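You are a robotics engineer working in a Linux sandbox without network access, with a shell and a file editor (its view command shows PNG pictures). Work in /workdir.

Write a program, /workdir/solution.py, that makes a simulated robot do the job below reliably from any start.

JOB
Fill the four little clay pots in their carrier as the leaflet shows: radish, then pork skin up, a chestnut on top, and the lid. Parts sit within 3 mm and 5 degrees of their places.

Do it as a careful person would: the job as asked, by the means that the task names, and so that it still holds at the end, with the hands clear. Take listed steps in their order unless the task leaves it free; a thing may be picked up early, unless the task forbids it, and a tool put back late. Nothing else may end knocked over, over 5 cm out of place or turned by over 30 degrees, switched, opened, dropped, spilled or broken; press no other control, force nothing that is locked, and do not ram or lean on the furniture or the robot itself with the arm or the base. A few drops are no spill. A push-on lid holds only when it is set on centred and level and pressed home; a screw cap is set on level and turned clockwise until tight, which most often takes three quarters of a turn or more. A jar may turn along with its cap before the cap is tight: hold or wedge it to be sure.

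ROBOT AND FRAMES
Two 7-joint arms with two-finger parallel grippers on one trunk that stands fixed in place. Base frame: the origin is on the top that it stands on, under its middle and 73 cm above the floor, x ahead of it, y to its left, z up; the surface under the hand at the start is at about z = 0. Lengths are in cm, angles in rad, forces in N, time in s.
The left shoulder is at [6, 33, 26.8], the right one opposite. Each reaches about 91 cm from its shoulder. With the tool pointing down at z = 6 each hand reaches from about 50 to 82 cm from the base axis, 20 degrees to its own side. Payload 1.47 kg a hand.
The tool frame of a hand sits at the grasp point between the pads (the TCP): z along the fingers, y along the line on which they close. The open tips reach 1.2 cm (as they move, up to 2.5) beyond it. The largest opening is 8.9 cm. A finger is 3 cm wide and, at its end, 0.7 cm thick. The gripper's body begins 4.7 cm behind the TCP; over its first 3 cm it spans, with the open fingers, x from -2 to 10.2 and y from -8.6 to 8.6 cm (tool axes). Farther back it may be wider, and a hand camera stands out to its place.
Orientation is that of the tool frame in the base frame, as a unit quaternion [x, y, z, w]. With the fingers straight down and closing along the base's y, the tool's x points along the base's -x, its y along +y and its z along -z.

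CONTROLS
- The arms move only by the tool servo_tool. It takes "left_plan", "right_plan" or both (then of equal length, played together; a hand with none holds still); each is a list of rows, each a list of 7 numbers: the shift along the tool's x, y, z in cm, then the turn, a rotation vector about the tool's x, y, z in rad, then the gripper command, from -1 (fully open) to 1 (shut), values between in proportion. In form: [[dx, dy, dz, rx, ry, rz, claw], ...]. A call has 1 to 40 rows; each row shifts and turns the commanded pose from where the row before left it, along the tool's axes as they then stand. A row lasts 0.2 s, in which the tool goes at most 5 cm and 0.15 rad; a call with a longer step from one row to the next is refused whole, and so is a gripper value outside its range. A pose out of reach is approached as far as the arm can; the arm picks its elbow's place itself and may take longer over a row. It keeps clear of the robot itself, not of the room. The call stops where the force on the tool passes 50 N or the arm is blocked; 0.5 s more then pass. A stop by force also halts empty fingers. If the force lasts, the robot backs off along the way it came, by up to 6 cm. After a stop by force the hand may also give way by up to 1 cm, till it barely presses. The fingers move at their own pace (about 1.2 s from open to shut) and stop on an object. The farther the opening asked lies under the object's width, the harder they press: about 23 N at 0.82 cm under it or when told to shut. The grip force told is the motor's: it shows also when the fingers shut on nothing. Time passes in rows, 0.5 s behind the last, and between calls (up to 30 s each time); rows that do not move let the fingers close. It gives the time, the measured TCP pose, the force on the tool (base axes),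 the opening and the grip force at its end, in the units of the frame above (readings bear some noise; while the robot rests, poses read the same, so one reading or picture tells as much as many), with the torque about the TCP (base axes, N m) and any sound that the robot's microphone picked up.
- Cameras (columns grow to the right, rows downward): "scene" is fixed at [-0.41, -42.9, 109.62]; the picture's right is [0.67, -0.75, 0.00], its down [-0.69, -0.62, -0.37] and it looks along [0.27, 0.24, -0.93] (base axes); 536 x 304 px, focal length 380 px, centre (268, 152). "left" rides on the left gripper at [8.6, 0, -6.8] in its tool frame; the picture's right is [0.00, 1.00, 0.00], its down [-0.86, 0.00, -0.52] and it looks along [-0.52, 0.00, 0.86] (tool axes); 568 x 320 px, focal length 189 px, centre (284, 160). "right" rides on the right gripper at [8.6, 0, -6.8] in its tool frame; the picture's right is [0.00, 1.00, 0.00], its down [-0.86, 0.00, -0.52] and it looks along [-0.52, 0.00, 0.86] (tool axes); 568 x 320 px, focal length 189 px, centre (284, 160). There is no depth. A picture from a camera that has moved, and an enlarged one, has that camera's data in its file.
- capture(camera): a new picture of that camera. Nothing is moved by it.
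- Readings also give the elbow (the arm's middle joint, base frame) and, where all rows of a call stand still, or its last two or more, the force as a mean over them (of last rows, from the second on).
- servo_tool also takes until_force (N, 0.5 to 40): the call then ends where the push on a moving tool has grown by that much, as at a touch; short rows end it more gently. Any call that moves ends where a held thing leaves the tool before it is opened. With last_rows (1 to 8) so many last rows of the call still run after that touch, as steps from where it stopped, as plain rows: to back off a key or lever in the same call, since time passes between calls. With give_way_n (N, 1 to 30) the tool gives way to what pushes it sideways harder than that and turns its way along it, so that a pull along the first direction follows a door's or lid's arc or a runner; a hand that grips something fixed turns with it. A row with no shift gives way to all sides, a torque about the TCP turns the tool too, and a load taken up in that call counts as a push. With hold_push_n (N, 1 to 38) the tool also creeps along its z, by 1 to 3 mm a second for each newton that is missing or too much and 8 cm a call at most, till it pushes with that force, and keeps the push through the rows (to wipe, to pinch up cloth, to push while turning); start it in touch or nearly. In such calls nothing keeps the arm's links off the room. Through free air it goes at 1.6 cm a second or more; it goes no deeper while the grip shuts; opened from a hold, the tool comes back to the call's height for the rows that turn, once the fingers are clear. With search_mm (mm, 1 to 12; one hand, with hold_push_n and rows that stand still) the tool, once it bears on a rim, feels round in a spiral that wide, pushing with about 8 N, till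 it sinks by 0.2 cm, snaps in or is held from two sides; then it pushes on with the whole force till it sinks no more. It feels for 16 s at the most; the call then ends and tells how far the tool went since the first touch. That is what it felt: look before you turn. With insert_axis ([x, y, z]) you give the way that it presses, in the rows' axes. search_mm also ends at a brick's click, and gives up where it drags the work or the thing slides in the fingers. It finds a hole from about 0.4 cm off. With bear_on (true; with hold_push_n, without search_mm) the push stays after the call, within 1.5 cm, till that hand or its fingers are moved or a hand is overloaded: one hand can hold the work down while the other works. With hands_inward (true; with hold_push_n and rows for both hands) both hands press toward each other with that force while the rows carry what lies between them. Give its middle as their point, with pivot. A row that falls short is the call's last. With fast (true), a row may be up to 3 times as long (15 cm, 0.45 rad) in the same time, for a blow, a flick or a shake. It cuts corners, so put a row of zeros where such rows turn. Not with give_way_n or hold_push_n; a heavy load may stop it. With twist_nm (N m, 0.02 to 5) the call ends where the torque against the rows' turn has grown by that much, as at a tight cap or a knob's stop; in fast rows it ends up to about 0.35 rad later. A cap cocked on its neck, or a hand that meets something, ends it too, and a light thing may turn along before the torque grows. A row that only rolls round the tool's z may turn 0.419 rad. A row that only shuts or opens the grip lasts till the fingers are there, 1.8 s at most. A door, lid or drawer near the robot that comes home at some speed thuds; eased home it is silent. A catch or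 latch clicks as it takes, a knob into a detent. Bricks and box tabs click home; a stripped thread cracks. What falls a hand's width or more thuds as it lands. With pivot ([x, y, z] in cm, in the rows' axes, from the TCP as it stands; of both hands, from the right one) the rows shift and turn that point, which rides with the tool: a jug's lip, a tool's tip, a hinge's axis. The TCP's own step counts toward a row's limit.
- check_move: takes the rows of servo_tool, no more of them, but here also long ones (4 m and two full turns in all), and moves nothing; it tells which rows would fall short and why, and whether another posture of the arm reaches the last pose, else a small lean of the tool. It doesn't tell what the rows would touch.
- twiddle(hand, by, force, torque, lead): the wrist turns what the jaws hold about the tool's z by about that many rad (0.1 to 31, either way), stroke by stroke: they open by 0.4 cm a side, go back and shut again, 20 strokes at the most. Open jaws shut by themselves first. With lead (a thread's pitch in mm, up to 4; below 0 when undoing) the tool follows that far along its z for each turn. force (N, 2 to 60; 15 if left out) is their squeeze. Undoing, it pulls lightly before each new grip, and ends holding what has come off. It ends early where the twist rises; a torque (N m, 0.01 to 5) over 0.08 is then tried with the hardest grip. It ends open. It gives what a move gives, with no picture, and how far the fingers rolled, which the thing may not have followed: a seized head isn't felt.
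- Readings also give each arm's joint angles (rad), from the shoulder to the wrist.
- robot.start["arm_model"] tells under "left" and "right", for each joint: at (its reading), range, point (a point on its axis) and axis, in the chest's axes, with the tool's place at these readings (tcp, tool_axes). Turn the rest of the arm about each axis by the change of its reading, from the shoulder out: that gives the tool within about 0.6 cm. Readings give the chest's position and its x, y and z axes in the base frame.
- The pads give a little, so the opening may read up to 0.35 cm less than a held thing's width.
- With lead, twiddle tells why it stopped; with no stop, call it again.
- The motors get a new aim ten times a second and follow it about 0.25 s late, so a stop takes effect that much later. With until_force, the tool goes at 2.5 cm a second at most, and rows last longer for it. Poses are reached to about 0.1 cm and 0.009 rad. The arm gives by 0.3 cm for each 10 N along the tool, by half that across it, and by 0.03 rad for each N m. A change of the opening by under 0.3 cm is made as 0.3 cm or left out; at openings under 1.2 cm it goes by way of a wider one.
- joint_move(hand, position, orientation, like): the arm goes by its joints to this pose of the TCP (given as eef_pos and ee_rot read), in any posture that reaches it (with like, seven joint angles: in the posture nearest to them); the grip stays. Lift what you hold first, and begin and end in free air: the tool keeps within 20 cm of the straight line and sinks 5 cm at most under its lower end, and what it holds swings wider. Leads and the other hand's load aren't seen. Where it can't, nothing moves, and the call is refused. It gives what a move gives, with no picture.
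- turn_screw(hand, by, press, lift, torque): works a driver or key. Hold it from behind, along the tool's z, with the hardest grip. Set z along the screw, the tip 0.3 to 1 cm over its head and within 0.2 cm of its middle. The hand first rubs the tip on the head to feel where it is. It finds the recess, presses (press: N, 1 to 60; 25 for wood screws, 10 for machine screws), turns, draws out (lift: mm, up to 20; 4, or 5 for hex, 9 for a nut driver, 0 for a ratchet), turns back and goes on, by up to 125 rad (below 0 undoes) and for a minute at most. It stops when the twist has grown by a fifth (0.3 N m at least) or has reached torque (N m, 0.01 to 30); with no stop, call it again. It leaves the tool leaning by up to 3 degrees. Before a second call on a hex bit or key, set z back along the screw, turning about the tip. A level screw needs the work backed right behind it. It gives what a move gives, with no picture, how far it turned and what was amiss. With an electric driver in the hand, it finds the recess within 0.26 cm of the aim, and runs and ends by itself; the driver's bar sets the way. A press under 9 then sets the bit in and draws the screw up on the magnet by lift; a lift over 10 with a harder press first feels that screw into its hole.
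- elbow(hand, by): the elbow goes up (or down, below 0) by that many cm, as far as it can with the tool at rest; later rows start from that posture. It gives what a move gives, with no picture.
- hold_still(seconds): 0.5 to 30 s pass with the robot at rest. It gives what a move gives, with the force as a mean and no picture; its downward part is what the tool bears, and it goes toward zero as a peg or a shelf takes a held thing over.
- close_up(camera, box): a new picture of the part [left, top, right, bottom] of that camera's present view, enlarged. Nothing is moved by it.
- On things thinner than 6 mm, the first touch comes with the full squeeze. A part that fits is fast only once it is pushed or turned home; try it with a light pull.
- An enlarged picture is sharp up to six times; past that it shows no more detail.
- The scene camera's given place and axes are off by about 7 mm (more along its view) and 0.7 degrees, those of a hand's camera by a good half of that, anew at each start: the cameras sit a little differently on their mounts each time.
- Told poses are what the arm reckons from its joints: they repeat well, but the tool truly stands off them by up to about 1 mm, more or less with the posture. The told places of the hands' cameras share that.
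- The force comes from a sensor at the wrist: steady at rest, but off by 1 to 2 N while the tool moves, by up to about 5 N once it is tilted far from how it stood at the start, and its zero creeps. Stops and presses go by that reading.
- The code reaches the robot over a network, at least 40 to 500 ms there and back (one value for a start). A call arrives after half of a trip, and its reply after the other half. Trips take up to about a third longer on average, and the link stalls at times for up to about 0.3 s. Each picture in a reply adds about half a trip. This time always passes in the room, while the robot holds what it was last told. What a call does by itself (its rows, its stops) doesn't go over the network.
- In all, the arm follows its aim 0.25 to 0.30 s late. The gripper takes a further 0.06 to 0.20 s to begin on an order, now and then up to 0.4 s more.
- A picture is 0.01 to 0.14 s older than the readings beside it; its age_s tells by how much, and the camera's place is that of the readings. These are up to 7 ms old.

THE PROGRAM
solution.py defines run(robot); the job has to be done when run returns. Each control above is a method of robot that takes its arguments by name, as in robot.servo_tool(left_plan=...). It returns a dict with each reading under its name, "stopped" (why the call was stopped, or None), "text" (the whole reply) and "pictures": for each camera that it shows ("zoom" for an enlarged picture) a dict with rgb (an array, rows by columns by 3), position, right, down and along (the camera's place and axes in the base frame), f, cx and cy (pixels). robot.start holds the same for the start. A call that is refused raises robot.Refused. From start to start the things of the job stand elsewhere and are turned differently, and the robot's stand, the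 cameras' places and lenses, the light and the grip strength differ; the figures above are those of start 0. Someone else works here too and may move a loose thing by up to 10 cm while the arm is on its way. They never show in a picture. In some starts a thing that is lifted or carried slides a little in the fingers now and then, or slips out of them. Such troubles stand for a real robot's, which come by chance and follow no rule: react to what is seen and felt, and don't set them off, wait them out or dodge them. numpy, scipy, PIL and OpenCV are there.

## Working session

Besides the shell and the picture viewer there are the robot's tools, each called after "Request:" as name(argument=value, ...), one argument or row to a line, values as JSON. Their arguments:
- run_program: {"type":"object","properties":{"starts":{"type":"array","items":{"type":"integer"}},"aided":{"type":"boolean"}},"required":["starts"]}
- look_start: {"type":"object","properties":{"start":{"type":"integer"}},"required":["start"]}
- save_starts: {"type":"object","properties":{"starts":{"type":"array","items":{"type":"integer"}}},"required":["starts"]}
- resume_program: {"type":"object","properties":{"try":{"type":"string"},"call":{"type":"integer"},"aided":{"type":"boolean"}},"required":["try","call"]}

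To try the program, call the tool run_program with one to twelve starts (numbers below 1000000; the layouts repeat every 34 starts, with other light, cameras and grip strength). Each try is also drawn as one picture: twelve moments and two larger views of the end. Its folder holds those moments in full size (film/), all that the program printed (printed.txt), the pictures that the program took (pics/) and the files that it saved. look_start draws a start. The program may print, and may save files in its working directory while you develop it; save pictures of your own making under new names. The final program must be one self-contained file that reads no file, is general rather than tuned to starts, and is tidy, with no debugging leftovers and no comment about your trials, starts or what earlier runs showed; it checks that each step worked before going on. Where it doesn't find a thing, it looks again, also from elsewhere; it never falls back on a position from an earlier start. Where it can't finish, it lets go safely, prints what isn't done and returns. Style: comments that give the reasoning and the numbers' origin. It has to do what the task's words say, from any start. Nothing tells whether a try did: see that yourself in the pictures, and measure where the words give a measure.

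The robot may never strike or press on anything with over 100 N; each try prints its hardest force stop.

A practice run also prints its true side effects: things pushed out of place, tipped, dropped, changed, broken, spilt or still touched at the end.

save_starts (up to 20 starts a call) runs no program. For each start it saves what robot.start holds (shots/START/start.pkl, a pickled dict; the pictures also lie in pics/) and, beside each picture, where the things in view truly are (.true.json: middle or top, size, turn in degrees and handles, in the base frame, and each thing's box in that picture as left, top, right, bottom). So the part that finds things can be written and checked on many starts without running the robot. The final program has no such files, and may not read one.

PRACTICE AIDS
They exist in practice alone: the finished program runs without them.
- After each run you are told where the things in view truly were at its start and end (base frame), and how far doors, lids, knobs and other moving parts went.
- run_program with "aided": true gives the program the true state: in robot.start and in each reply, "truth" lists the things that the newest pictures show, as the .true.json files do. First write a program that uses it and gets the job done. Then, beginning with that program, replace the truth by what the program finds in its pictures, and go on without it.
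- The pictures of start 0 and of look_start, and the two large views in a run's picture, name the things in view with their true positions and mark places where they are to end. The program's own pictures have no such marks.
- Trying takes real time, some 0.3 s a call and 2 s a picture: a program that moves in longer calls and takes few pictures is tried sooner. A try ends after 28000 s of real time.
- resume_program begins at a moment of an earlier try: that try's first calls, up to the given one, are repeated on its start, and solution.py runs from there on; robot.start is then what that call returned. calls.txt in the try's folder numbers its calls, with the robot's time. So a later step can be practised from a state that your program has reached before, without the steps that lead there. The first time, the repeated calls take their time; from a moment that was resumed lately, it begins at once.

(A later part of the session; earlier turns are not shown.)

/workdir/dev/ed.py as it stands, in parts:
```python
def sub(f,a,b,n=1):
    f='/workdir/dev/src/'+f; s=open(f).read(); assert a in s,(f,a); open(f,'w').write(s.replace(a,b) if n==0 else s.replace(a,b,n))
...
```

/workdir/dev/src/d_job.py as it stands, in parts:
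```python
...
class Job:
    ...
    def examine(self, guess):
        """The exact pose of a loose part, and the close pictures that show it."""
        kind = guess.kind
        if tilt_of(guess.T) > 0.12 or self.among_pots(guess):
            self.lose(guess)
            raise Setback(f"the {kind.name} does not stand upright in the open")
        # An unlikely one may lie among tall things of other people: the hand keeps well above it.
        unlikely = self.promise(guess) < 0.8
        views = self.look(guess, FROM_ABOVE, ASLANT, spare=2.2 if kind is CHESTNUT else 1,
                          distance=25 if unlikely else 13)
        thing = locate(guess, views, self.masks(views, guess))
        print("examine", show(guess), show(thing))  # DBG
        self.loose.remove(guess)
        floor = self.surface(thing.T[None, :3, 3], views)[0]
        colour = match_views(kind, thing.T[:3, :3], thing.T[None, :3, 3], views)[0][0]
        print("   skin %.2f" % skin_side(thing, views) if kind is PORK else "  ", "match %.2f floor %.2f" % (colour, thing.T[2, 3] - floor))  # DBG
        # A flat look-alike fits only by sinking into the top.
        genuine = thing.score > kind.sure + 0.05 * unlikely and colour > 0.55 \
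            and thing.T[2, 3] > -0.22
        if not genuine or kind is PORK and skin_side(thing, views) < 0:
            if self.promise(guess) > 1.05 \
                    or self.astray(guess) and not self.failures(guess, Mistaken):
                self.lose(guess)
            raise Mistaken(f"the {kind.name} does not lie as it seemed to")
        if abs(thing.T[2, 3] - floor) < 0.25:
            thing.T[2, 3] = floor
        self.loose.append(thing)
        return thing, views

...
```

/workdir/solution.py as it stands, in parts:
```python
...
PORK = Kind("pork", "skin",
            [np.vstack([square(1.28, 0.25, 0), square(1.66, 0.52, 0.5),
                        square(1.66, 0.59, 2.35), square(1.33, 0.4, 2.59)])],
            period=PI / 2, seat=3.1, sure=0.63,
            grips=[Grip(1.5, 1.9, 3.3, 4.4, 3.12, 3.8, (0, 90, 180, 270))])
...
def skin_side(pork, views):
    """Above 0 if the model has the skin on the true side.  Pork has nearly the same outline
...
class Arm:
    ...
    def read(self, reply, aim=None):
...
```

```bash
cd /workdir/dev; sed -n 480,800p src/d_job.py
```

```text
                    cost += abs(wrap(np.radians(yaw), PI))
                if kind is CHESTNUT:    # the tips go below the tray's rim: best along the tray
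                    corners = apply(T, grid((-2, 2), (-3.3, 3.3), (2,)))
                    cost -= 3 * np.mean([sample(view.colours["tray"], view.project(corners))
                                         for view in views])
                rise = pose(thing.T[:3, 2] * (kind.height - grip.touch + grip.depth + 3.3))
                found.append((cost, [rise @ T, T]))
            if len(found) >= 4 and min(cost for cost, _ in found) < 2.5:
                break
        return cheapest_first(found)

    def seize(self, thing, grip, ways):
        """Shuts the fingers on a thing.  Gives it as it sits in the tool frame."""
        arm, kind = self.arm, thing.kind
        arm.opening = grip.opening
        way = arm.travel(ways, self.terrain())
        if way is None:
            raise OutOfReach(f"found no way to take the {kind.name}")
        hover, grasp = way
        if abs(arm.width - grip.opening) > 0.3:
            arm.jaws(grip.opening)
        if arm.feel(grasp, 0.5, 3):
            short, back = norm(arm.T[:3, 3] - grasp[:3, 3]), (hover - grasp)[:3, 3]
            print("touch at pick", np.round(arm.T[:3, 3] - grasp[:3, 3], 2))  # DBG
            if short > 0.45:
                arm.back_off(hover)
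                raise Setback(f"the fingers met something on their way to the {kind.name}")
            arm.straight(pose(back * (short + 0.12) / norm(back)) @ grasp)    # a rim: grip higher
        taken = arm.grasp(grip)
        print("gripped", kind.name, arm.width, arm.pinch, "at", np.round(arm.T[:3, 3], 2))  # DBG
        load = Thing(kind, inverse(arm.T) @ thing.T, thing.score)
        across = apply(load.T, kind.solids[0])[:, 1]
        load.T[1, 3] -= (across.min() + across.max()) / 2       # the jaws centre it
        if not (taken and self.sees_load(load)):
            arm.jaws(grip.opening)
            arm.back_off(hover)
            raise Setback(f"the fingers did not get hold of the {kind.name}")
        return load

    def pick(self, thing, grip, ways):
        self.arm.load, self.origin = self.seize(thing, grip, ways), self.arm.aim
        self.loose.remove(thing)
        self.leads = [lead for lead in self.leads if lead is not thing]

    def sees_load(self, load):
        """Whether the part sits between the pads as it should."""
        arm = self.arm
        guess = Thing(load.kind, arm.T @ load.T)
        view = arm.snap(guess.middle, 4.5 if load.kind in FOOD else 6)
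        seen = fit(guess, [view], [view.free], (0.5, 0.03, 0.5, 0.01, 0.15, 0.05),
                   (0.3, 0.2, 0.12, 0.1), arm.T[:3, :3])
        print("held", load.kind.name, np.round((seen.middle - guess.middle) @ arm.T[:3, :3], 2), "score %.2f" % seen.score)  # DBG
        return seen.score > 0.2 and norm(seen.middle - guess.middle) < 0.7

    # ---- setting it down

    def put(self, recess):
        arm, kind = self.arm, self.arm.load.kind
        stack, target = self.stacks[recess], self.target(kind, recess)
        top = max([CARRIER.height] + [t.T[2, 3] + t.kind.height for t in stack])
        poses, ways = self.set_downs(arm.load, target, self.terrain(stack), arm.present_twist()), []
        for T in cheapest_first(poses):
            tips = apply(T, hand_skin(round(arm.grip.width, 1)))[:, 2].min()
            # Round a radish the fingers get only 0.8 into the pot, so it drops the rest, flat.
            end = raised(T, top - 0.7 - tips) if kind is RADISH else T
            ways.append([raised(T, top + GAP - kind.seat), end,
                         raised(T, max(top, kind.seat + kind.height) + 1 - tips)])
        way = arm.travel(ways, self.terrain())
        if way is None:
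            raise OutOfReach(f"found no way to bring the {kind.name} to its place")
        hover, end, clear = way
        if (kind, recess) not in self.alarms and not self.carrier_stays([arm.snap()]):
            self.alarms.add((kind, recess))
            self.doubt = True
            raise Setback("the carrier is not where it was")
        # Food is let go 1 mm up, so as not to shove what it lies on; clay goes on till it bears.
        height, step = (0.1, 0.25) if kind in FOOD else (-0.5, 0.12)
        for force in (3, 5):    # the sensor errs by 2 N on the move: an early touch is tried again
            touched = arm.feel(raised(end, height), step, force)
            print("touch", touched, np.round(arm.T[:3, 3] - end[:3, 3], 2))  # DBG
            if arm.T[2, 3] < end[2, 3] + 1.0:
                break
        else:
            # Round food it may be the fingers that bear on the pot.  Clay has slid in the grip
            # and stands on something: it is safer let go than lifted again.
            self.doubt = True
            if kind in FOOD:
                arm.straight(hover)
            else:
                arm.lost, arm.load = arm.carried(), None
            raise Setback(f"the {kind.name} met something on its way down")
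        off = (end - arm.T)[:3, 3] * (1, 1, 0)
        if not touched and 0.08 < norm(off) < 0.3:      # the arm may stop 0.15 beside its aim
            arm.play([pose(off) @ arm.aim])
            print("nudge %.3f %.3f" % (norm(off), apart(end, arm.T)))  # DBG
        arm.load = None
        self.register(Thing(kind, target))
        arm.jaws(arm.grip.release)
        arm.back_off(clear)

    def put_back(self):
        """Sets the load down where it came from, or, failing that, right below."""
        arm = self.arm
        origin, self.origin = self.origin, None
        if origin is not None and arm.travel([[raised(origin, 2.5), origin]], self.terrain()):
            arm.feel(raised(origin, -0.3), 0.15, 3)
        else:
            foot = apply(arm.T @ arm.load.T, arm.load.kind.points)[:, 2].min()
            arm.feel(raised(arm.aim, -foot - 0.3), 0.2, 3)
        thing, arm.load = arm.carried(), None
        self.register(thing)
        self.mishaps.append(thing)
        arm.jaws(arm.grip.release)

    def register(self, thing):
        """Notes a part that has been let go: in its place if it is near one, else as loose."""
        for recess in self.waiting(thing.kind):
            if apart(thing.T, self.target(thing.kind, recess)) < 1.5:
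                self.stacks[recess].append(thing)
                return self.unchecked.append(recess)
        self.loose.append(thing)

    @contextmanager
    def loosened(self, thing):
        """A part counts as loose while it is taken from its place; if that fails, it stays."""
        self.loose.append(thing)
        try:
            yield
        finally:
            if thing in self.loose:
                self.loose.remove(thing)
                self.register(thing)

    def after_slip(self):
        """The part has to be found, and may have jolted what was near."""
        arm = self.arm
        lost, arm.lost = arm.lost, None
        near = [i for i in range(4) if apart(lost.T, self.target(POT, i)) < 9]
        self.measured -= set(itertools.product(self.arms, near))
        self.recheck(near)
        self.lose(lost)
        arm.jaws(arm.grip.release)      # shut fingers could hook a pot's wall
        arm.back_off(raised(arm.aim, 7))

    # ---- a part that has gone astray

    def look_round(self, point, radius):
        """Enlarged pictures from above and from three sides."""
        arm, distance = self.arm, 14 + radius / 2
        views = self.view_from(self.camera_poses(point, FROM_ABOVE, distance), point, radius)
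        for twist in (1.1, PI, 2 * PI - 1.1)[::1 if arm.present_twist() < PI else -1]:
            headings = arm.bearing(point) + twist + np.array([0, 0.4, -0.4])
            poses = self.camera_poses(point, ASLANT, distance, headings)
            views += self.view_from(poses, point, radius)
        if len(views) < 2:
            raise OutOfReach("found no way to look round a lost part")
        return views

    def search(self, lead):
        """The part as it lies now, in whatever attitude, if it is near where it was last seen."""
        kind, known = lead.kind, [t for t in self.loose if apart(t.T, lead.T) > 1.5]
        self.loose = list(known)
        self.detect(self.wide_view(lead.middle, 28), kind)
        news = [t for t in self.loose if apart(t.T, lead.T) < 18
                and not any(old.kind is t.kind and apart(old.T, t.T) < 2 for old in known)]
        self.loose = [t for t in self.loose if t not in news]       # they may be bits of it
        hints = sorted((t for t in news if t.kind is kind), key=lambda t: -t.score)[:2]
        terrain = self.terrain()
        for hint, spread in [(t, 3) for t in hints] + [(lead, 7)]:
            point = hint.middle
            point[2] = terrain.under(point, 2.0).clip(0, 7) + kind.middle[2]
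            views = self.look_round(point, spread + kind.radius)
            masks = [view.free.copy() for view in views]
            for (view, free), other in itertools.product(zip(views, masks), self.loose):
                view.paint(free, apply(other.T, other.kind.points), 0.4)
            guesses = candidates(kind, point, spread, views, masks, terrain)
            thing = locate_toppled(guesses, views, self.things())
            print("search", show(hint), show(thing), thing.extent)  # DBG
            if thing.score > kind.sure - 0.2:
                views += self.look(thing, ASLANT, FROM_ABOVE)
                thing = locate_toppled([thing] + guesses[:4], views, self.things())
                print("closer", show(thing), thing.extent)  # DBG
            if thing.score > kind.sure - 0.08:
                self.loose = [t for t in self.loose if norm(t.middle - thing.middle) > kind.radius]
                return thing
        return None

    def grabs(self, thing):
        """A grip and its ways to take a thing however it lies, such that it can be stood up."""
        arm, kind, terrain, found = self.arm, thing.kind, self.terrain([thing]), []
        whim = self.whim(thing)
        floor = min(apply(thing.T, kind.points)[:, 2].min(), TRAY)      # it may lie on a tray
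        for grip in kind.grips:
            frame, yaws = thing.T, grip.yaws
            if kind is CHESTNUT:    # nearly a ball: the jaws may close on it along any level line
                frame, yaws = pose(thing.middle - (0, 0, 0.8)), range(0, 360, 15)
            # Near the top, leaning pads only reach a thing with their lower part.
            for yaw, pitch, aside, deeper in itertools.product(
                    yaws, np.radians(range(-180, 180, 10)), (0, 0.8, -0.8), (0, 0.7)):
                T = frame @ grip.hold(yaw, pitch, aside, deeper)
                if T[2, 2] > -0.45 or abs(T[2, 1]) > 0.6 \
                        or not self.room(T, grip.opening, terrain, floor + 0.1):
                    continue
                room = min(self.room(T @ pose((0, 0, -back)), grip.opening, terrain)
                           for back in (0, 3, 7))
                if room:
                    hold = inverse(thing.T) @ T
                    lean = upright_lean(inverse(hold))
                    tilt_left = tilt_of(pointing(0, np.clip(lean, *LEANS)) @ hold[:3, :3].T)
                    cost = 4 * tilt_left + 0.5 * abs(lean) + np.arccos(-T[2, 2]) \
                        + 2 * abs(T[2, 1]) + abs(aside) - deeper + 0.3 / room + arm.strain(T)
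                    found.append((cost + whim(), (grip, hold)))
        sound = (entry for entry in cheapest_first(found) if goes_round(kind, *entry))
        sound = list(itertools.islice(sound, 40))
        if not sound:
            raise NoRoom(f"the fingers find no room round the {kind.name}")
        best = sound[0][0]
        return best, [[thing.T @ hold @ pose((0, 0, -7)), thing.T @ hold]
                      for grip, hold in sound if grip is best]

    def bare_spots(self, thing, near):
        """Places for a thing where the pictures show nothing else than the top, 2.5 all round it.
        They lie within 28 of the carrier's line, to keep the hand off other people's things."""
        arm, y, radius = self.arm, self.carrier.T[1, 3], thing.kind.radius + 2.5
        places = grid(np.arange(14, self.leaflet[0] - 12), np.arange(y - 28, y + 28), (0,))
        terrain = self.terrain([thing])
        places = places[terrain.under(places, radius) == 0]
        # The arm leans its hand best about 38 from the shoulder, and needs room for it.
        # What rolls in among the robot's feet may be out of its reach.
        costs = norm(places - near) + 2 * abs(norm((places - arm.shoulder)[:, :2]) - 38) \
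            + 3 * sum(terrain.under(places, margin).clip(0, 8) for margin in (7.0, 11.0)) \
            + 3 * np.maximum(26 - places[:, 0], 0)
        places = places[np.argsort(costs)]
        discs = places[:, None] + np.vstack([ring(k * radius / 5, 0, 16) for k in range(1, 6)])
        bare, seen = np.zeros((2, len(places)), bool)
        for _ in range(3 if len(places) else 0):
            for view in self.wide_view(places[np.argmin(seen)], 30):
                others = np.ones_like(view.free)
                view.paint(others, apply(thing.T, thing.kind.points), 0.4)
                pixels = view.project(discs)
                tone = norm(sample(view.tones, pixels) * TONE_WEIGHTS * (1, 1, 0.3))
                bare |= ((tone * sample(others, pixels) < 0.2) & view.sees(pixels)).mean(1) > 0.95
                seen |= view.sees(pixels).all(1)
            if bare.any():
                return places[bare][::3][:12]
        raise OutOfReach("found no bare place on the top")

    def set_aside(self, thing, grip, ways, near):
        """Sets a part on the bare top, as nearly upright as the hand can lean.  It falls onto
        its foot from there; one that lay upside down has to be taken a second time."""
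        arm, kind = self.arm, thing.kind
        spots = self.bare_spots(thing, near)
        self.pick(thing, grip, ways)
        wanted, terrain, found = upright_lean(arm.load.T), self.terrain(), []
        print("aside", show(thing), "pitch %.2f" % wanted, spots[0])  # DBG
        for (rank, spot), heading, share in itertools.product(
                enumerate(spots), HEADINGS[::2], (1, 0.7)):
            R = pointing(heading, share * np.clip(wanted, *LEANS))
            T = pose(spot - R @ arm.load.middle, R)
            T = raised(T, -apply(T, arm.cloud())[:, 2].min())
            way = [raised(T, 3), raised(T, 0.1), raised(T, 0.5) @ pose((0, 0, -7))]
            if all(self.room(stop, grip.opening, terrain) > 0.2 for stop in way):
                cost = 0.3 * abs(arm.twist(T) - arm.present_twist()) + arm.strain(way[2]) \
                    + 0.1 * rank + 8 * (1 - share) * abs(wanted)
                found.append((cost, way))
        way = arm.travel(cheapest_first(found), terrain)
        if way is None:
            raise OutOfReach(f"found no way to set the {kind.name} down")
        arm.feel(way[1], 0.2, 3)
        thing, arm.load = arm.carried(), None
        self.loose.append(thing)
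        self.lose(thing)
        arm.jaws(grip.opening)
        arm.back_off(way[2])

    def lift_out(self, thing):
        """Makes room round a part among the pots: the nearest one goes aside with its filling."""
        recess = min((i for i in range(4) if self.stacks[i]),
                     key=lambda i: apart(self.stacks[i][0].T, thing.T) + 0.3 * len(self.stacks[i]))
        pot = self.stacks[recess][0]
        print("LIFT", recess, show(pot))  # DBG
        ways = self.grasps(pot)
        self.stacks[recess], self.lifted[recess] = [], thing.kind
        self.unchecked = [i for i in self.unchecked if i != recess]
        self.measured.clear()
        self.corrections.clear()
        with self.loosened(pot):
            self.set_aside(pot, POT.grips[0], ways, pot.T[:3, 3])

    def refill(self, recess):
        """A pot that was lifted out is back.  Only the top of its filling is in question."""
        last = self.lifted.pop(recess)
        self.stacks[recess] += [Thing(kind, self.target(kind, recess))
                                for kind in FOOD[:FOOD.index(last)]]
        self.recheck([recess])
        self.finds(last, recess)

    def finds(self, kind, recess):
        """Looks whether such a part lies on top of a stack, and if so notes it there."""
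        stack = self.stacks[recess]
        stack.append(Thing(kind, self.target(kind, recess)))
        try:
            thing, _, _ = self.inspect(recess)
        finally:
            stack.pop()
        print("finds", show(thing) if thing else None)  # DBG
        if thing:
            stack.append(thing)
            self.recheck([recess])
        return bool(thing)

    def retrieve(self):
        """Finds a lost part, and sees to it that it stands upright where it can be taken."""
        lead = self.leads[-1]
        places = [(apart(lead.T, self.target(POT, i)), i) for i in self.waiting(lead.kind)]
        with suppress(Setback):     # it may hide the pot that it lies on
            if any(self.finds(lead.kind, i) for distance, i in sorted(places) if distance < 8):
                return self.leads.pop()
        thing = self.search(lead)
        self.leads.pop()
        if thing is None:
```

```bash
cd /workdir/dev; sed -n 800,1060p src/d_job.py; cat debug.py; cat sum.sh; cat smoke.py
```

```text
        if thing is None:
            return
        self.loose.append(thing)
        # A tilt is measured to 0.1 at worst; a smaller one counts where it has led astray before.
        tilted = tilt_of(thing.T) > (0.04 if self.failures(thing, Mistaken) else 0.12)
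        if thing.score > thing.kind.sure:
            self.trust(thing)
        if not tilted and thing.T[2, 3] < CARRIER.height + 0.3:
            thing.T = pose(thing.T[:3, 3], about_z(yaw_of(thing.T)))
            if not self.among_pots(thing):
                return
        self.lose(thing)        # till it is in the hand
        try:
            self.set_aside(thing, *self.grabs(thing), thing.T[:3, 3])
        except Setback as setback:
            self.duds.append((thing, type(setback)))
            if not (isinstance(setback, NoRoom) and self.among_pots(thing)):
                raise
            self.lift_out(thing)

    # ---- checking and correcting

    def measure_pot(self, recess, views, least):
        old = self.stacks[recess][0]
        pot = refit_pot(old, views, self.masks(views, old))
        print("pot", show(old), show(pot))  # DBG
        if pot.score > least:
            old.T = pot.T
            self.measured.add((self.arm.side, recess))
        return pot.score > least

    def look_into(self, recess):
        views = self.look(Thing(POT, raised(self.stacks[recess][0].T, 2)), FROM_ABOVE, spare=0)
        if not self.measure_pot(recess, views, 0.5):
            self.doubt = True
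            raise Setback("a pot is not where it was")
        return views

    def inspect(self, recess):
        """The top part of a stack as it really lies (None if it is not there), whether it is
        seated, and the pictures."""
        pot, guess = self.stacks[recess][0], self.stacks[recess][-1]
        kind = guess.kind
        if kind in FOOD:
            views = self.look_into(recess)
            if kind is CHESTNUT:
                thing = refit_chestnut(guess, views[0], self.masks(views, guess)[0])
            else:
                thing = refit_top(Thing(kind, self.target(kind, recess)), views[0])
            # The outline alone may take pork for a chestnut, and cannot tell which side is up.
            absent = kind is not RADISH and looks_red(thing, pot, views[0]) != (kind is PORK)
        else:
            views = self.look(guess, ASLANT, FROM_ABOVE)
            thing = refit(guess, views, self.masks(views, guess), ANY_WAY)
            # An open pot's rim looks like a lid that sits 0.3 to 0.5 too low.
            absent = kind is LID and thing.T[2, 3] < kind.seat - 0.17
        if absent or thing.score < kind.sure - 0.1:
            print("missing", show(thing), absent)  # DBG
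            return None, False, views
        level = tilt_of(thing.T) < TILT_LIMIT and abs(thing.T[2, 3] - kind.seat) < 0.25
        if kind is LID and level:
            self.measure_pot(recess, views, 0.65)       # little shows of it: only a good fit counts
        return thing, level, views

    def askew(self, recess):
        """Whether a pot should be set right, since all else is built on it.  Two tries will do."""
        stack, target = self.stacks[recess], self.target(POT, recess)
        limit = 0.18 if stack[-1].kind is LID else 0.13
        print("potoff %d %.2f %.1f" % (len(stack), apart(stack[0].T, target), np.degrees(stack[0].turn_to(target))))  # DBG
        return self.corrections[POT, recess, len(stack)] < 2 and (
            apart(stack[0].T, target) > limit or abs(stack[0].turn_to(target)) > np.radians(2))

    def align(self, recess):
        """Turns and slides a pot in its recess, with all that is in it."""
        arm, stack, grip = self.arm, self.stacks[recess], POT.grips[0]
        pot, target = stack[0], self.target(POT, recess)
        self.corrections[POT, recess, len(stack)] += 1
        load = self.seize(pot, grip, self.grasps(pot))
        goal = pose(np.r_[target[:2, 3], pot.T[2, 3]], about_z(pot.turn_to(target)) @ pot.T[:3, :3])
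        try:
            arm.feel(goal @ inverse(load.T), 0.05, 8)
        finally:
            moved = arm.T @ load.T @ inverse(pot.T)
            for thing in stack:
                thing.T = moved @ thing.T
            print("ALIGN", show(pot), np.round((pot.T - goal)[:3, 3], 2), "%.1f" % np.degrees(pot.turn_to(goal)))  # DBG
            arm.jaws(grip.release)
            arm.back_off(raised(arm.aim, 5))

    def drag(self, thing, target):
        """Open fingers cannot get round radish or pork in the pot, but shut ones can push on
        its top with 4 N and slide it along."""
        arm, kind = self.arm, thing.kind
        terrain = self.terrain()
        tip = apply(thing.T, (0, 0, kind.height + 2.45))
        poses = [pose(tip, pointing(heading)) for heading in np.r_[heading_of(arm.aim), HEADINGS]]
        poses = [T for T in poses if abs(arm.twist(T) - PI) < PI - 0.6 and not arm.cramp(T)]
        arm.opening = 0
        way = arm.travel([[raised(T, 11.5 - tip[2]), T] for T in poses], terrain)
        if way is None:
            raise OutOfReach(f"found no way to push the {kind.name}")
        hover, contact = way
        arm.jaws(0)
        if not arm.feel(raised(contact, 0.5), 0.5, 3) and arm.feel(raised(contact, -0.4), 0.08, 2):
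            start, shift = arm.aim, (target - thing.T)[:3, 3] * (1, 1, 0)
            shift *= 1 + 0.09 / max(norm(shift), 0.15)      # arm and pads give by about 1 mm
            angle = thing.turn_to(target)
            shares = np.clip(np.arange(-2, 9) / 6, 0, 1)     # at rest first, till the push is there
            arm.play([pose(start[:3, 3] + s * shift, about_z(s * angle) @ start[:3, :3])
                      for s in shares], hold_push_n=4)
        arm.back_off(raised(arm.aim, hover[2, 3] - arm.aim[2, 3]))

    def settle(self, recess):
        """Measures the top part of a stack, and accepts it or corrects it."""
        stack = self.stacks[recess]
        kind = stack[-1].kind
        thing, level, views = self.inspect(recess)
        if thing is None:
            self.unchecked.remove(recess)
            self.lose(stack.pop())
            raise Setback(f"the {kind.name} is not in its place")
        stack[-1] = thing
        if level and self.askew(recess):
            return self.align(recess)
        target, tries = self.target(kind, recess), (kind, recess, len(stack))
        homes = [self.target(POT, recess), stack[0].T][kind is LID:]
        shift, angle = max(apart(thing.T, home) for home in homes), abs(thing.turn_to(target))
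        toppled = kind is CHESTNUT and thing.score < 0.82   # upright, it scores 0.9 or more
        good = level and not toppled and shift < SHIFT_LIMITS[kind] and angle < TURN_LIMIT
        print("placed", show(thing), "shift %.2f yaw %.1f" % (shift, np.degrees(angle)), "" if good else "CORRECT")  # DBG
        if good or self.corrections[tries] >= 5:
            if not good:
                print(f"Not done: a {kind.name} stays {shift:.2f} cm, {angle:.2f} rad off.")
            self.unchecked.remove(recess)
            self.measured.add((self.arm.side, recess))
            if recess in self.lifted:
                self.refill(recess)
            return
        self.corrections[tries] += 1
        if kind in (RADISH, PORK):
            return self.drag(thing, target)
        self.unchecked.remove(recess)
        with self.loosened(stack.pop()):
            if toppled:
                return self.set_aside(thing, kind.grips[0], self.grasps(thing), thing.T[:3, 3])
            self.pick(thing, kind.grips[0], self.grasps(thing, views, recess))
        self.put(recess)

    # ---- the whole

    def bring(self, thing, views):
        """Puts a loose part in its place; or, after failures, to where that will be easier."""
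        kind, grip = thing.kind, thing.kind.grips[0]
        # The farthest recess first, so that nothing has to be carried past finished work.
        recesses = sorted(self.waiting(kind), key=lambda i: -apart(self.target(kind, i), thing.T))
        for recess in recesses:
            ways = self.grasps(thing, views, recess)
            if ways:
                break
        if self.failures(thing, OutOfReach, NoRoom) > 2 * bool(ways):   # an arm hands it on
            ways = self.grasps(thing, views)
            self.set_aside(thing, *((grip, ways) if ways else self.grabs(thing)), BETWEEN_ARMS)
        elif self.failures(thing, Setback) > 1:                         # its usual grip fails
            self.set_aside(thing, *self.grabs(thing), thing.T[:3, 3])
        else:
            self.pick(thing, grip, ways)
            self.put(recess)

    def place(self, kind):
        guess = self.find_part(kind)
        for recess in self.waiting(kind):
            if kind is not POT and (self.arm.side, recess) not in self.measured:
                self.look_into(recess)
                self.recheck([recess] * bool(self.askew(recess)))
        if self.unchecked:
            return
        try:
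            self.bring(*self.examine(guess))
        except Setback as setback:
            self.duds.append((guess, type(setback)))
            raise

    def take_handy_arm(self):
        """Pots and radish lie to the left, the rest to the right."""
        self.take_arm("left" if (self.kind in (POT, RADISH)) != self.swap_arms else "right")

    def step(self):
        """Does the most urgent thing.  False when there is nothing left to do."""
        fresh = [arm for arm in self.arms.values() if arm.saw_carrier is None]
        if self.arm.lost:
            self.after_slip()
        elif self.arm.load:
            self.put_back()
        elif self.leaflet is None:
            self.find_station()
        elif self.doubt:
            self.check_carrier()
        elif fresh:
            self.take_arm(fresh[0].side)
            self.calibrate()
        elif self.leads:
            self.take_handy_arm()
            self.retrieve()
        elif self.unchecked:
            self.take_handy_arm()
            self.settle(self.unchecked[0])
        elif self.next_kind():
            self.kind = self.next_kind()
            print("==", self.kind.name, self.robot.n, self.robot.time)  # DBG
            self.take_handy_arm()
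            self.place(self.kind)
        else:
            return False
        return True

    def progress(self):
        return sum(map(len, self.stacks)) - len(self.unchecked)

    def work(self):
        """Goes on till all is done, or till 45 steps have been taken with no part gained."""
        best, steps = 0, 0
        while steps < 45:
            try:
                if not self.step():
                    return
            except self.setbacks as setback:
                print("SETBACK", self.robot.n, end=" ")  # DBG
                __import__("traceback").print_exc(file=__import__("sys").stdout) if not isinstance(setback, Setback) else 0  # DBG
                print("Trying again:", setback)
                self.swap_arms ^= isinstance(setback, OutOfReach)
            steps += 1
            if self.progress() > best:
                best, steps, self.swap_arms = self.progress(), 0, False

    def leave(self):
        """Sets down what is still held and takes the hand away."""
        for action in (self.put_back, self.put_back, self.park):
            try:
                if self.arm.load or action == self.park:
                    action()
            except self.setbacks as setback:
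                print("Held up:", setback)

    def report(self):
        done = [len(stack) - (i in self.unchecked) for i, stack in enumerate(self.stacks)]
        for level, kind in enumerate(STEPS):
            missing = sum(count <= level for count in done)
            if missing:
                print(f"Not done: {missing} of the 4 places still lack their {kind.name}.")
        if self.progress() == 4 * len(STEPS):
            print("All four pots are filled and lidded.")
        print("done", [len(s) for s in self.stacks], "time", self.robot.time)  # DBG


def run(robot):
    job = Job(robot)
    try:
        job.work()
    finally:
        job.leave()
        job.report()


# ================= dev only
import pickle as _pk, time as _time
_LOG = []; _REAL = {}; _TRUTH = {}
_snap = Arm.snap
class _Spy:
    def __init__(s, r): s._r = r; s.start = r.start; s.Refused = r.Refused; s.n = 0; s.last = None; s.time = 0
    def __getattr__(s, name):
        f = getattr(s._r, name)
        def call(**kw):
            s.n += 1; t0 = _time.time(); r = f(**kw); _REAL[name] = _REAL.get(name, 0) + _time.time() - t0; s.last = r; s.time = r.get('time_s', s.time)
            if name == 'check_move' and 'every row is in reach' not in r['text']: print('   CHECK', s.n, r['text'][:260].replace('\n', ' '))
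            if name == 'servo_tool' and r['stopped']: print('   STOP', s.n, r['stopped'][:150], r['left_force'], r['right_force'])
            if name == 'servo_tool' and ('ound' in r['text']): print('   SOUND', s.n, [l for l in r['text'].split('\n') if 'ound' in l])
            return r
        return call
def _snap2(self, point=None, radius=None):
    v = _snap(self, point, radius); r = self.robot.last
    pic = list(r['pictures'].values())[0]
    v.n = self.robot.n; print('   pic', v.n, 'elbow', np.round(self.elbow)) if self.elbow[2] < 42 else 0; v.truth = r.get('truth')
    _LOG.append(dict(n=v.n, side=self.side, pic={k: pic[k] for k in pic if k != 'rgb'}, T=self.T, width=self.width, mount=self.mount, wood=self.wood,
                     point=point, truth=v.truth, things=[(t.kind.name, t.T.copy(), t.score) for t in _JOB[0].things()],
                     load=self.load and (self.load.kind.name, self.load.T), leaflet=_JOB[0].leaflet, stacks=[len(s) for s in _JOB[0].stacks]))
    return v
Arm.snap = _snap2
_JOB = []
_init = Job.__init__
def _init2(self, robot):
    _init(self, robot); _JOB[:] = [self]
Job.__init__ = _init2
def show(t): return '%s(%.2f,%.2f,%.2f|%.0f t%.0f s%.2f)' % (t.kind.name, *t.T[:3, 3], np.degrees(yaw_of(t.T)), np.degrees(tilt_of(t.T)), t.score)
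_run = run
def run(robot):
    t0 = _time.time()
    import sys, io
    out = sys.stdout; buf = open('log.txt', 'w'); sys.stdout = buf
    try: _run(_Spy(robot))
    except Exception:
        import traceback; traceback.print_exc(file=buf)
    finally:
        buf.write('real %s cpu %.0f\n' % ({k: round(v) for k, v in _REAL.items()}, _time.process_time()))
        sys.stdout = out; buf.close(); _pk.dump(_LOG, open('log.pkl', 'wb'))
        L = open('log.txt').read().strip().split('\n')
        print(L[-2][:150], '| real %.0f s' % (_time.time() - t0))
def _freeze(job):
    ids = {}
    def enc(x):
        if isinstance(x, Thing): return ('T', ids.setdefault(id(x), len(ids)), x.kind.name, x.T.tolist(), float(x.score))
        if isinstance(x, Kind): return ('K', x.name)
        if isinstance(x, Grip): return None
        if isinstance(x, type): return ('Y', x.__name__)
        if isinstance(x, Arm): return ('A', x.side)
        if isinstance(x, np.ndarray): return ('N', x.tolist())
        if isinstance(x, np.generic): return x.item()
        if isinstance(x, Counter): return ('C', [(enc(k), v) for k, v in x.items()])
        if isinstance(x, dict): return ('D', [(k, enc(v)) for k, v in x.items() if k not in ('robot', 'arms', 'setbacks', 'trail')])
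        if isinstance(x, (list, tuple, set)): return (type(x).__name__, [enc(v) for v in x])
        return x
    return enc(dict(job=job.__dict__, left=job.arms['left'].__dict__, right=job.arms['right'].__dict__))
_STATES = {}
_step = Job.step
def _step2(self):
    _STATES[self.robot.n] = _freeze(self); _pk.dump(_STATES, open('states.pkl', 'wb'))
    return _step(self)
Job.step = _step2
#!/bin/bash
# sum.sh RUN : the notable lines of each start
for d in $(ls -d /workdir/runs/$(printf %03d $1)_start* | sort -t t -k3 -n); do echo "--- $(basename $d) $(grep -c CHECK $d/log.txt) checks | $(grep '^done' $d/log.txt)"; grep -E "DROP|LIFT|finds|search|closer|aside [a-z]*\(|SETBACK|CORRECT|slip at|missing|Held up|Error|ALARM|SOUND|Not done" $d/log.txt | cut -c1-130 | head -${2:-8}; done
import pickle,runpy
g=runpy.run_path('/workdir/solution.py')
class R:
    class Refused(Exception): pass
    start=pickle.load(open('/workdir/shots/0/start.pkl','rb'))
j=g['Job'](R()); pickle.dumps(g['_freeze'](j)) if '_freeze' in g else 0; print('ok')
```

```bash
cd /workdir/dev; grep -h -B1 "skin -\|skin 0.0" ../runs/05*/log.txt ../runs/04[5-9]*/log.txt 2>/dev/null | head -60
```

```text
examine pork(26.00,-20.22,0.01|-29 t0 s0.76) pork(25.97,-20.28,0.07|-28 t0 s0.80)
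   skin 0.08 match 0.86 floor 0.07
--
examine pork(40.00,-3.69,-0.02|32 t0 s0.70) pork(40.06,-3.74,-0.07|31 t0 s0.82)
   skin 0.07 match 0.84 floor -0.07
--
examine pork(15.04,12.05,-0.02|-179 t0 s0.70) pork(15.03,11.95,-0.05|-178 t0 s0.80)
   skin 0.08 match 0.88 floor -0.05
--
examine pork(15.00,-71.45,0.00|-85 t0 s0.60) pork(15.14,-71.59,0.15|-54 t0 s0.57)
   skin 0.01 match 0.50 floor 0.15
--
examine pork(21.00,-71.45,0.00|-85 t0 s0.57) pork(19.44,-71.88,-0.08|-56 t0 s0.61)
   skin -0.01 match 0.34 floor -0.08
--
examine pork(18.50,-16.45,0.00|-85 t0 s0.42) pork(18.98,-18.52,-0.01|-28 t0 s0.65)
   skin 0.00 match 0.23 floor -0.01
--
examine pork(33.04,-34.48,-0.05|-30 t0 s0.64) pork(33.05,-34.46,-0.02|-29 t0 s0.84)
   skin 0.01 match 0.89 floor -0.02
--
examine pork(48.00,-16.49,0.48|-84 t0 s0.83) pork(48.34,-16.70,0.47|-6 t0 s0.83)
   skin 0.09 match 0.91 floor -0.01
--
examine pork(49.50,-27.01,0.48|-90 t0 s0.85) pork(49.26,-26.28,0.53|-95 t0 s0.76)
   skin 0.08 match 0.96 floor 0.05
--
examine pork(49.00,-18.94,0.48|-89 t0 s0.92) pork(49.35,-19.58,0.54|-86 t0 s0.80)
   skin 0.07 match 0.94 floor 0.06
--
examine pork(49.50,-26.44,0.48|-89 t0 s0.92) pork(49.34,-26.20,0.53|-95 t0 s0.86)
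   skin 0.07 match 0.98 floor 0.05
--
examine pork(49.00,-31.94,0.48|-89 t0 s0.88) pork(49.35,-32.80,0.49|-88 t0 s0.79)
   skin 0.00 match 0.96 floor 0.01
--
examine pork(49.39,-29.27,1.66|-92 t0 s0.82) pork(49.32,-29.50,1.41|-91 t0 s0.54)
   skin -0.03 match 0.72 floor 0.93
--
examine pork(49.00,-26.25,0.48|-86 t0 s0.87) pork(49.38,-26.25,0.55|-95 t0 s0.86)
   skin 0.09 match 0.91 floor 0.07
```

```bash
cd /workdir/dev; cat > e34.py <<'EOF'
from ed import *
sub('d_job.py', """        # A flat look-alike fits only by sinking into the top.
""", """        # A flat look-alike fits only by sinking into the top.  Pork whose sides show badly
        # gives a skin side near 0, against 0.1 or more either way when they show well.
""")
sub('d_job.py', "kind is PORK and skin_side(thing, views) < 0:\n            if self.promise", "kind is PORK and skin_side(thing, views) < -0.04:\n            if self.promise")
EOF
PYTHONPATH=. python3 e34.py && ./build.sh dev && python3 smoke.py; awk 'length>100 && !/# DBG$/' src/*.py; ./build.sh final; python3 smoke.py; grep -n "DBG\|show(" ../solution.py; python3 -m pyflakes ../solution.py 2>&1 | head; wc -l ../solution.py
```

```text
ok
ok
python3.13: No module named pyflakes
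2302 ../solution.py
```

```bash
cd /workdir/dev; python3 - <<'EOF'
import ast,re,collections
src=open('../solution.py').read()
t=ast.parse(src)
names=collections.Counter(re.findall(r'[A-Za-z_]\w*',re.sub(r'#.*','',src)))
for n in ast.walk(t):
    if isinstance(n,(ast.FunctionDef,ast.ClassDef)) and names[n.name]<2: print('unused def',n.name)
    if isinstance(n,(ast.Import,ast.ImportFrom)):
        for a in n.names:
            if names[a.asname or a.name]<2: print('unused import',a.name)
    if isinstance(n,ast.FunctionDef):
        st={x.id for x in ast.walk(n) if isinstance(x,ast.Name) and isinstance(x.ctx,ast.Store)}|{a.arg for a in n.args.args}
        ld={x.id for x in ast.walk(n) if isinstance(x,ast.Name) and isinstance(x.ctx,ast.Load)}
        u=st-ld-{'_','self'}
        if u: print(n.name,'unused local',u)
for n in t.body:
    if isinstance(n,ast.Assign):
        for x in ast.walk(n):
            if isinstance(x,ast.Name) and isinstance(x.ctx,ast.Store) and names[x.id]<2: print('unused const',x.id)
attrs=collections.Counter(x.attr for x in ast.walk(t) if isinstance(x,ast.Attribute) and isinstance(x.ctx,ast.Load))
for a in {x.attr for x in ast.walk(t) if isinstance(x,ast.Attribute) and isinstance(x.ctx,ast.Store)}:
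    if not attrs[a]: print('unused attr',a)
EOF
grep -n "print(" ../solution.py; grep -n -i "open(\|truth\|trial\|start [0-9]\|run [0-9]" ../solution.py; cp ../solution.py final_v56.py; rm -rf src_v56; cp -r src src_v56
```

```text
unused def __post_init__
1142:            print("Held up:", setback)
2178:                print(f"Not done: a {kind.name} stays {shift:.2f} cm, {angle:.2f} rad off.")
2271:                print("Trying again:", setback)
2284:                print("Held up:", setback)
2291:                print(f"Not done: {missing} of the 4 places still lack their {kind.name}.")
2293:            print("All four pots are filled and lidded.")
1047:        def in_the_open(T, twist):
1058:        return in_the_open(self.aim, self.present_twist()) + [hub] * (detour == 2) \
1059:            + in_the_open(goal, self.twist(goal)) + [goal]
```

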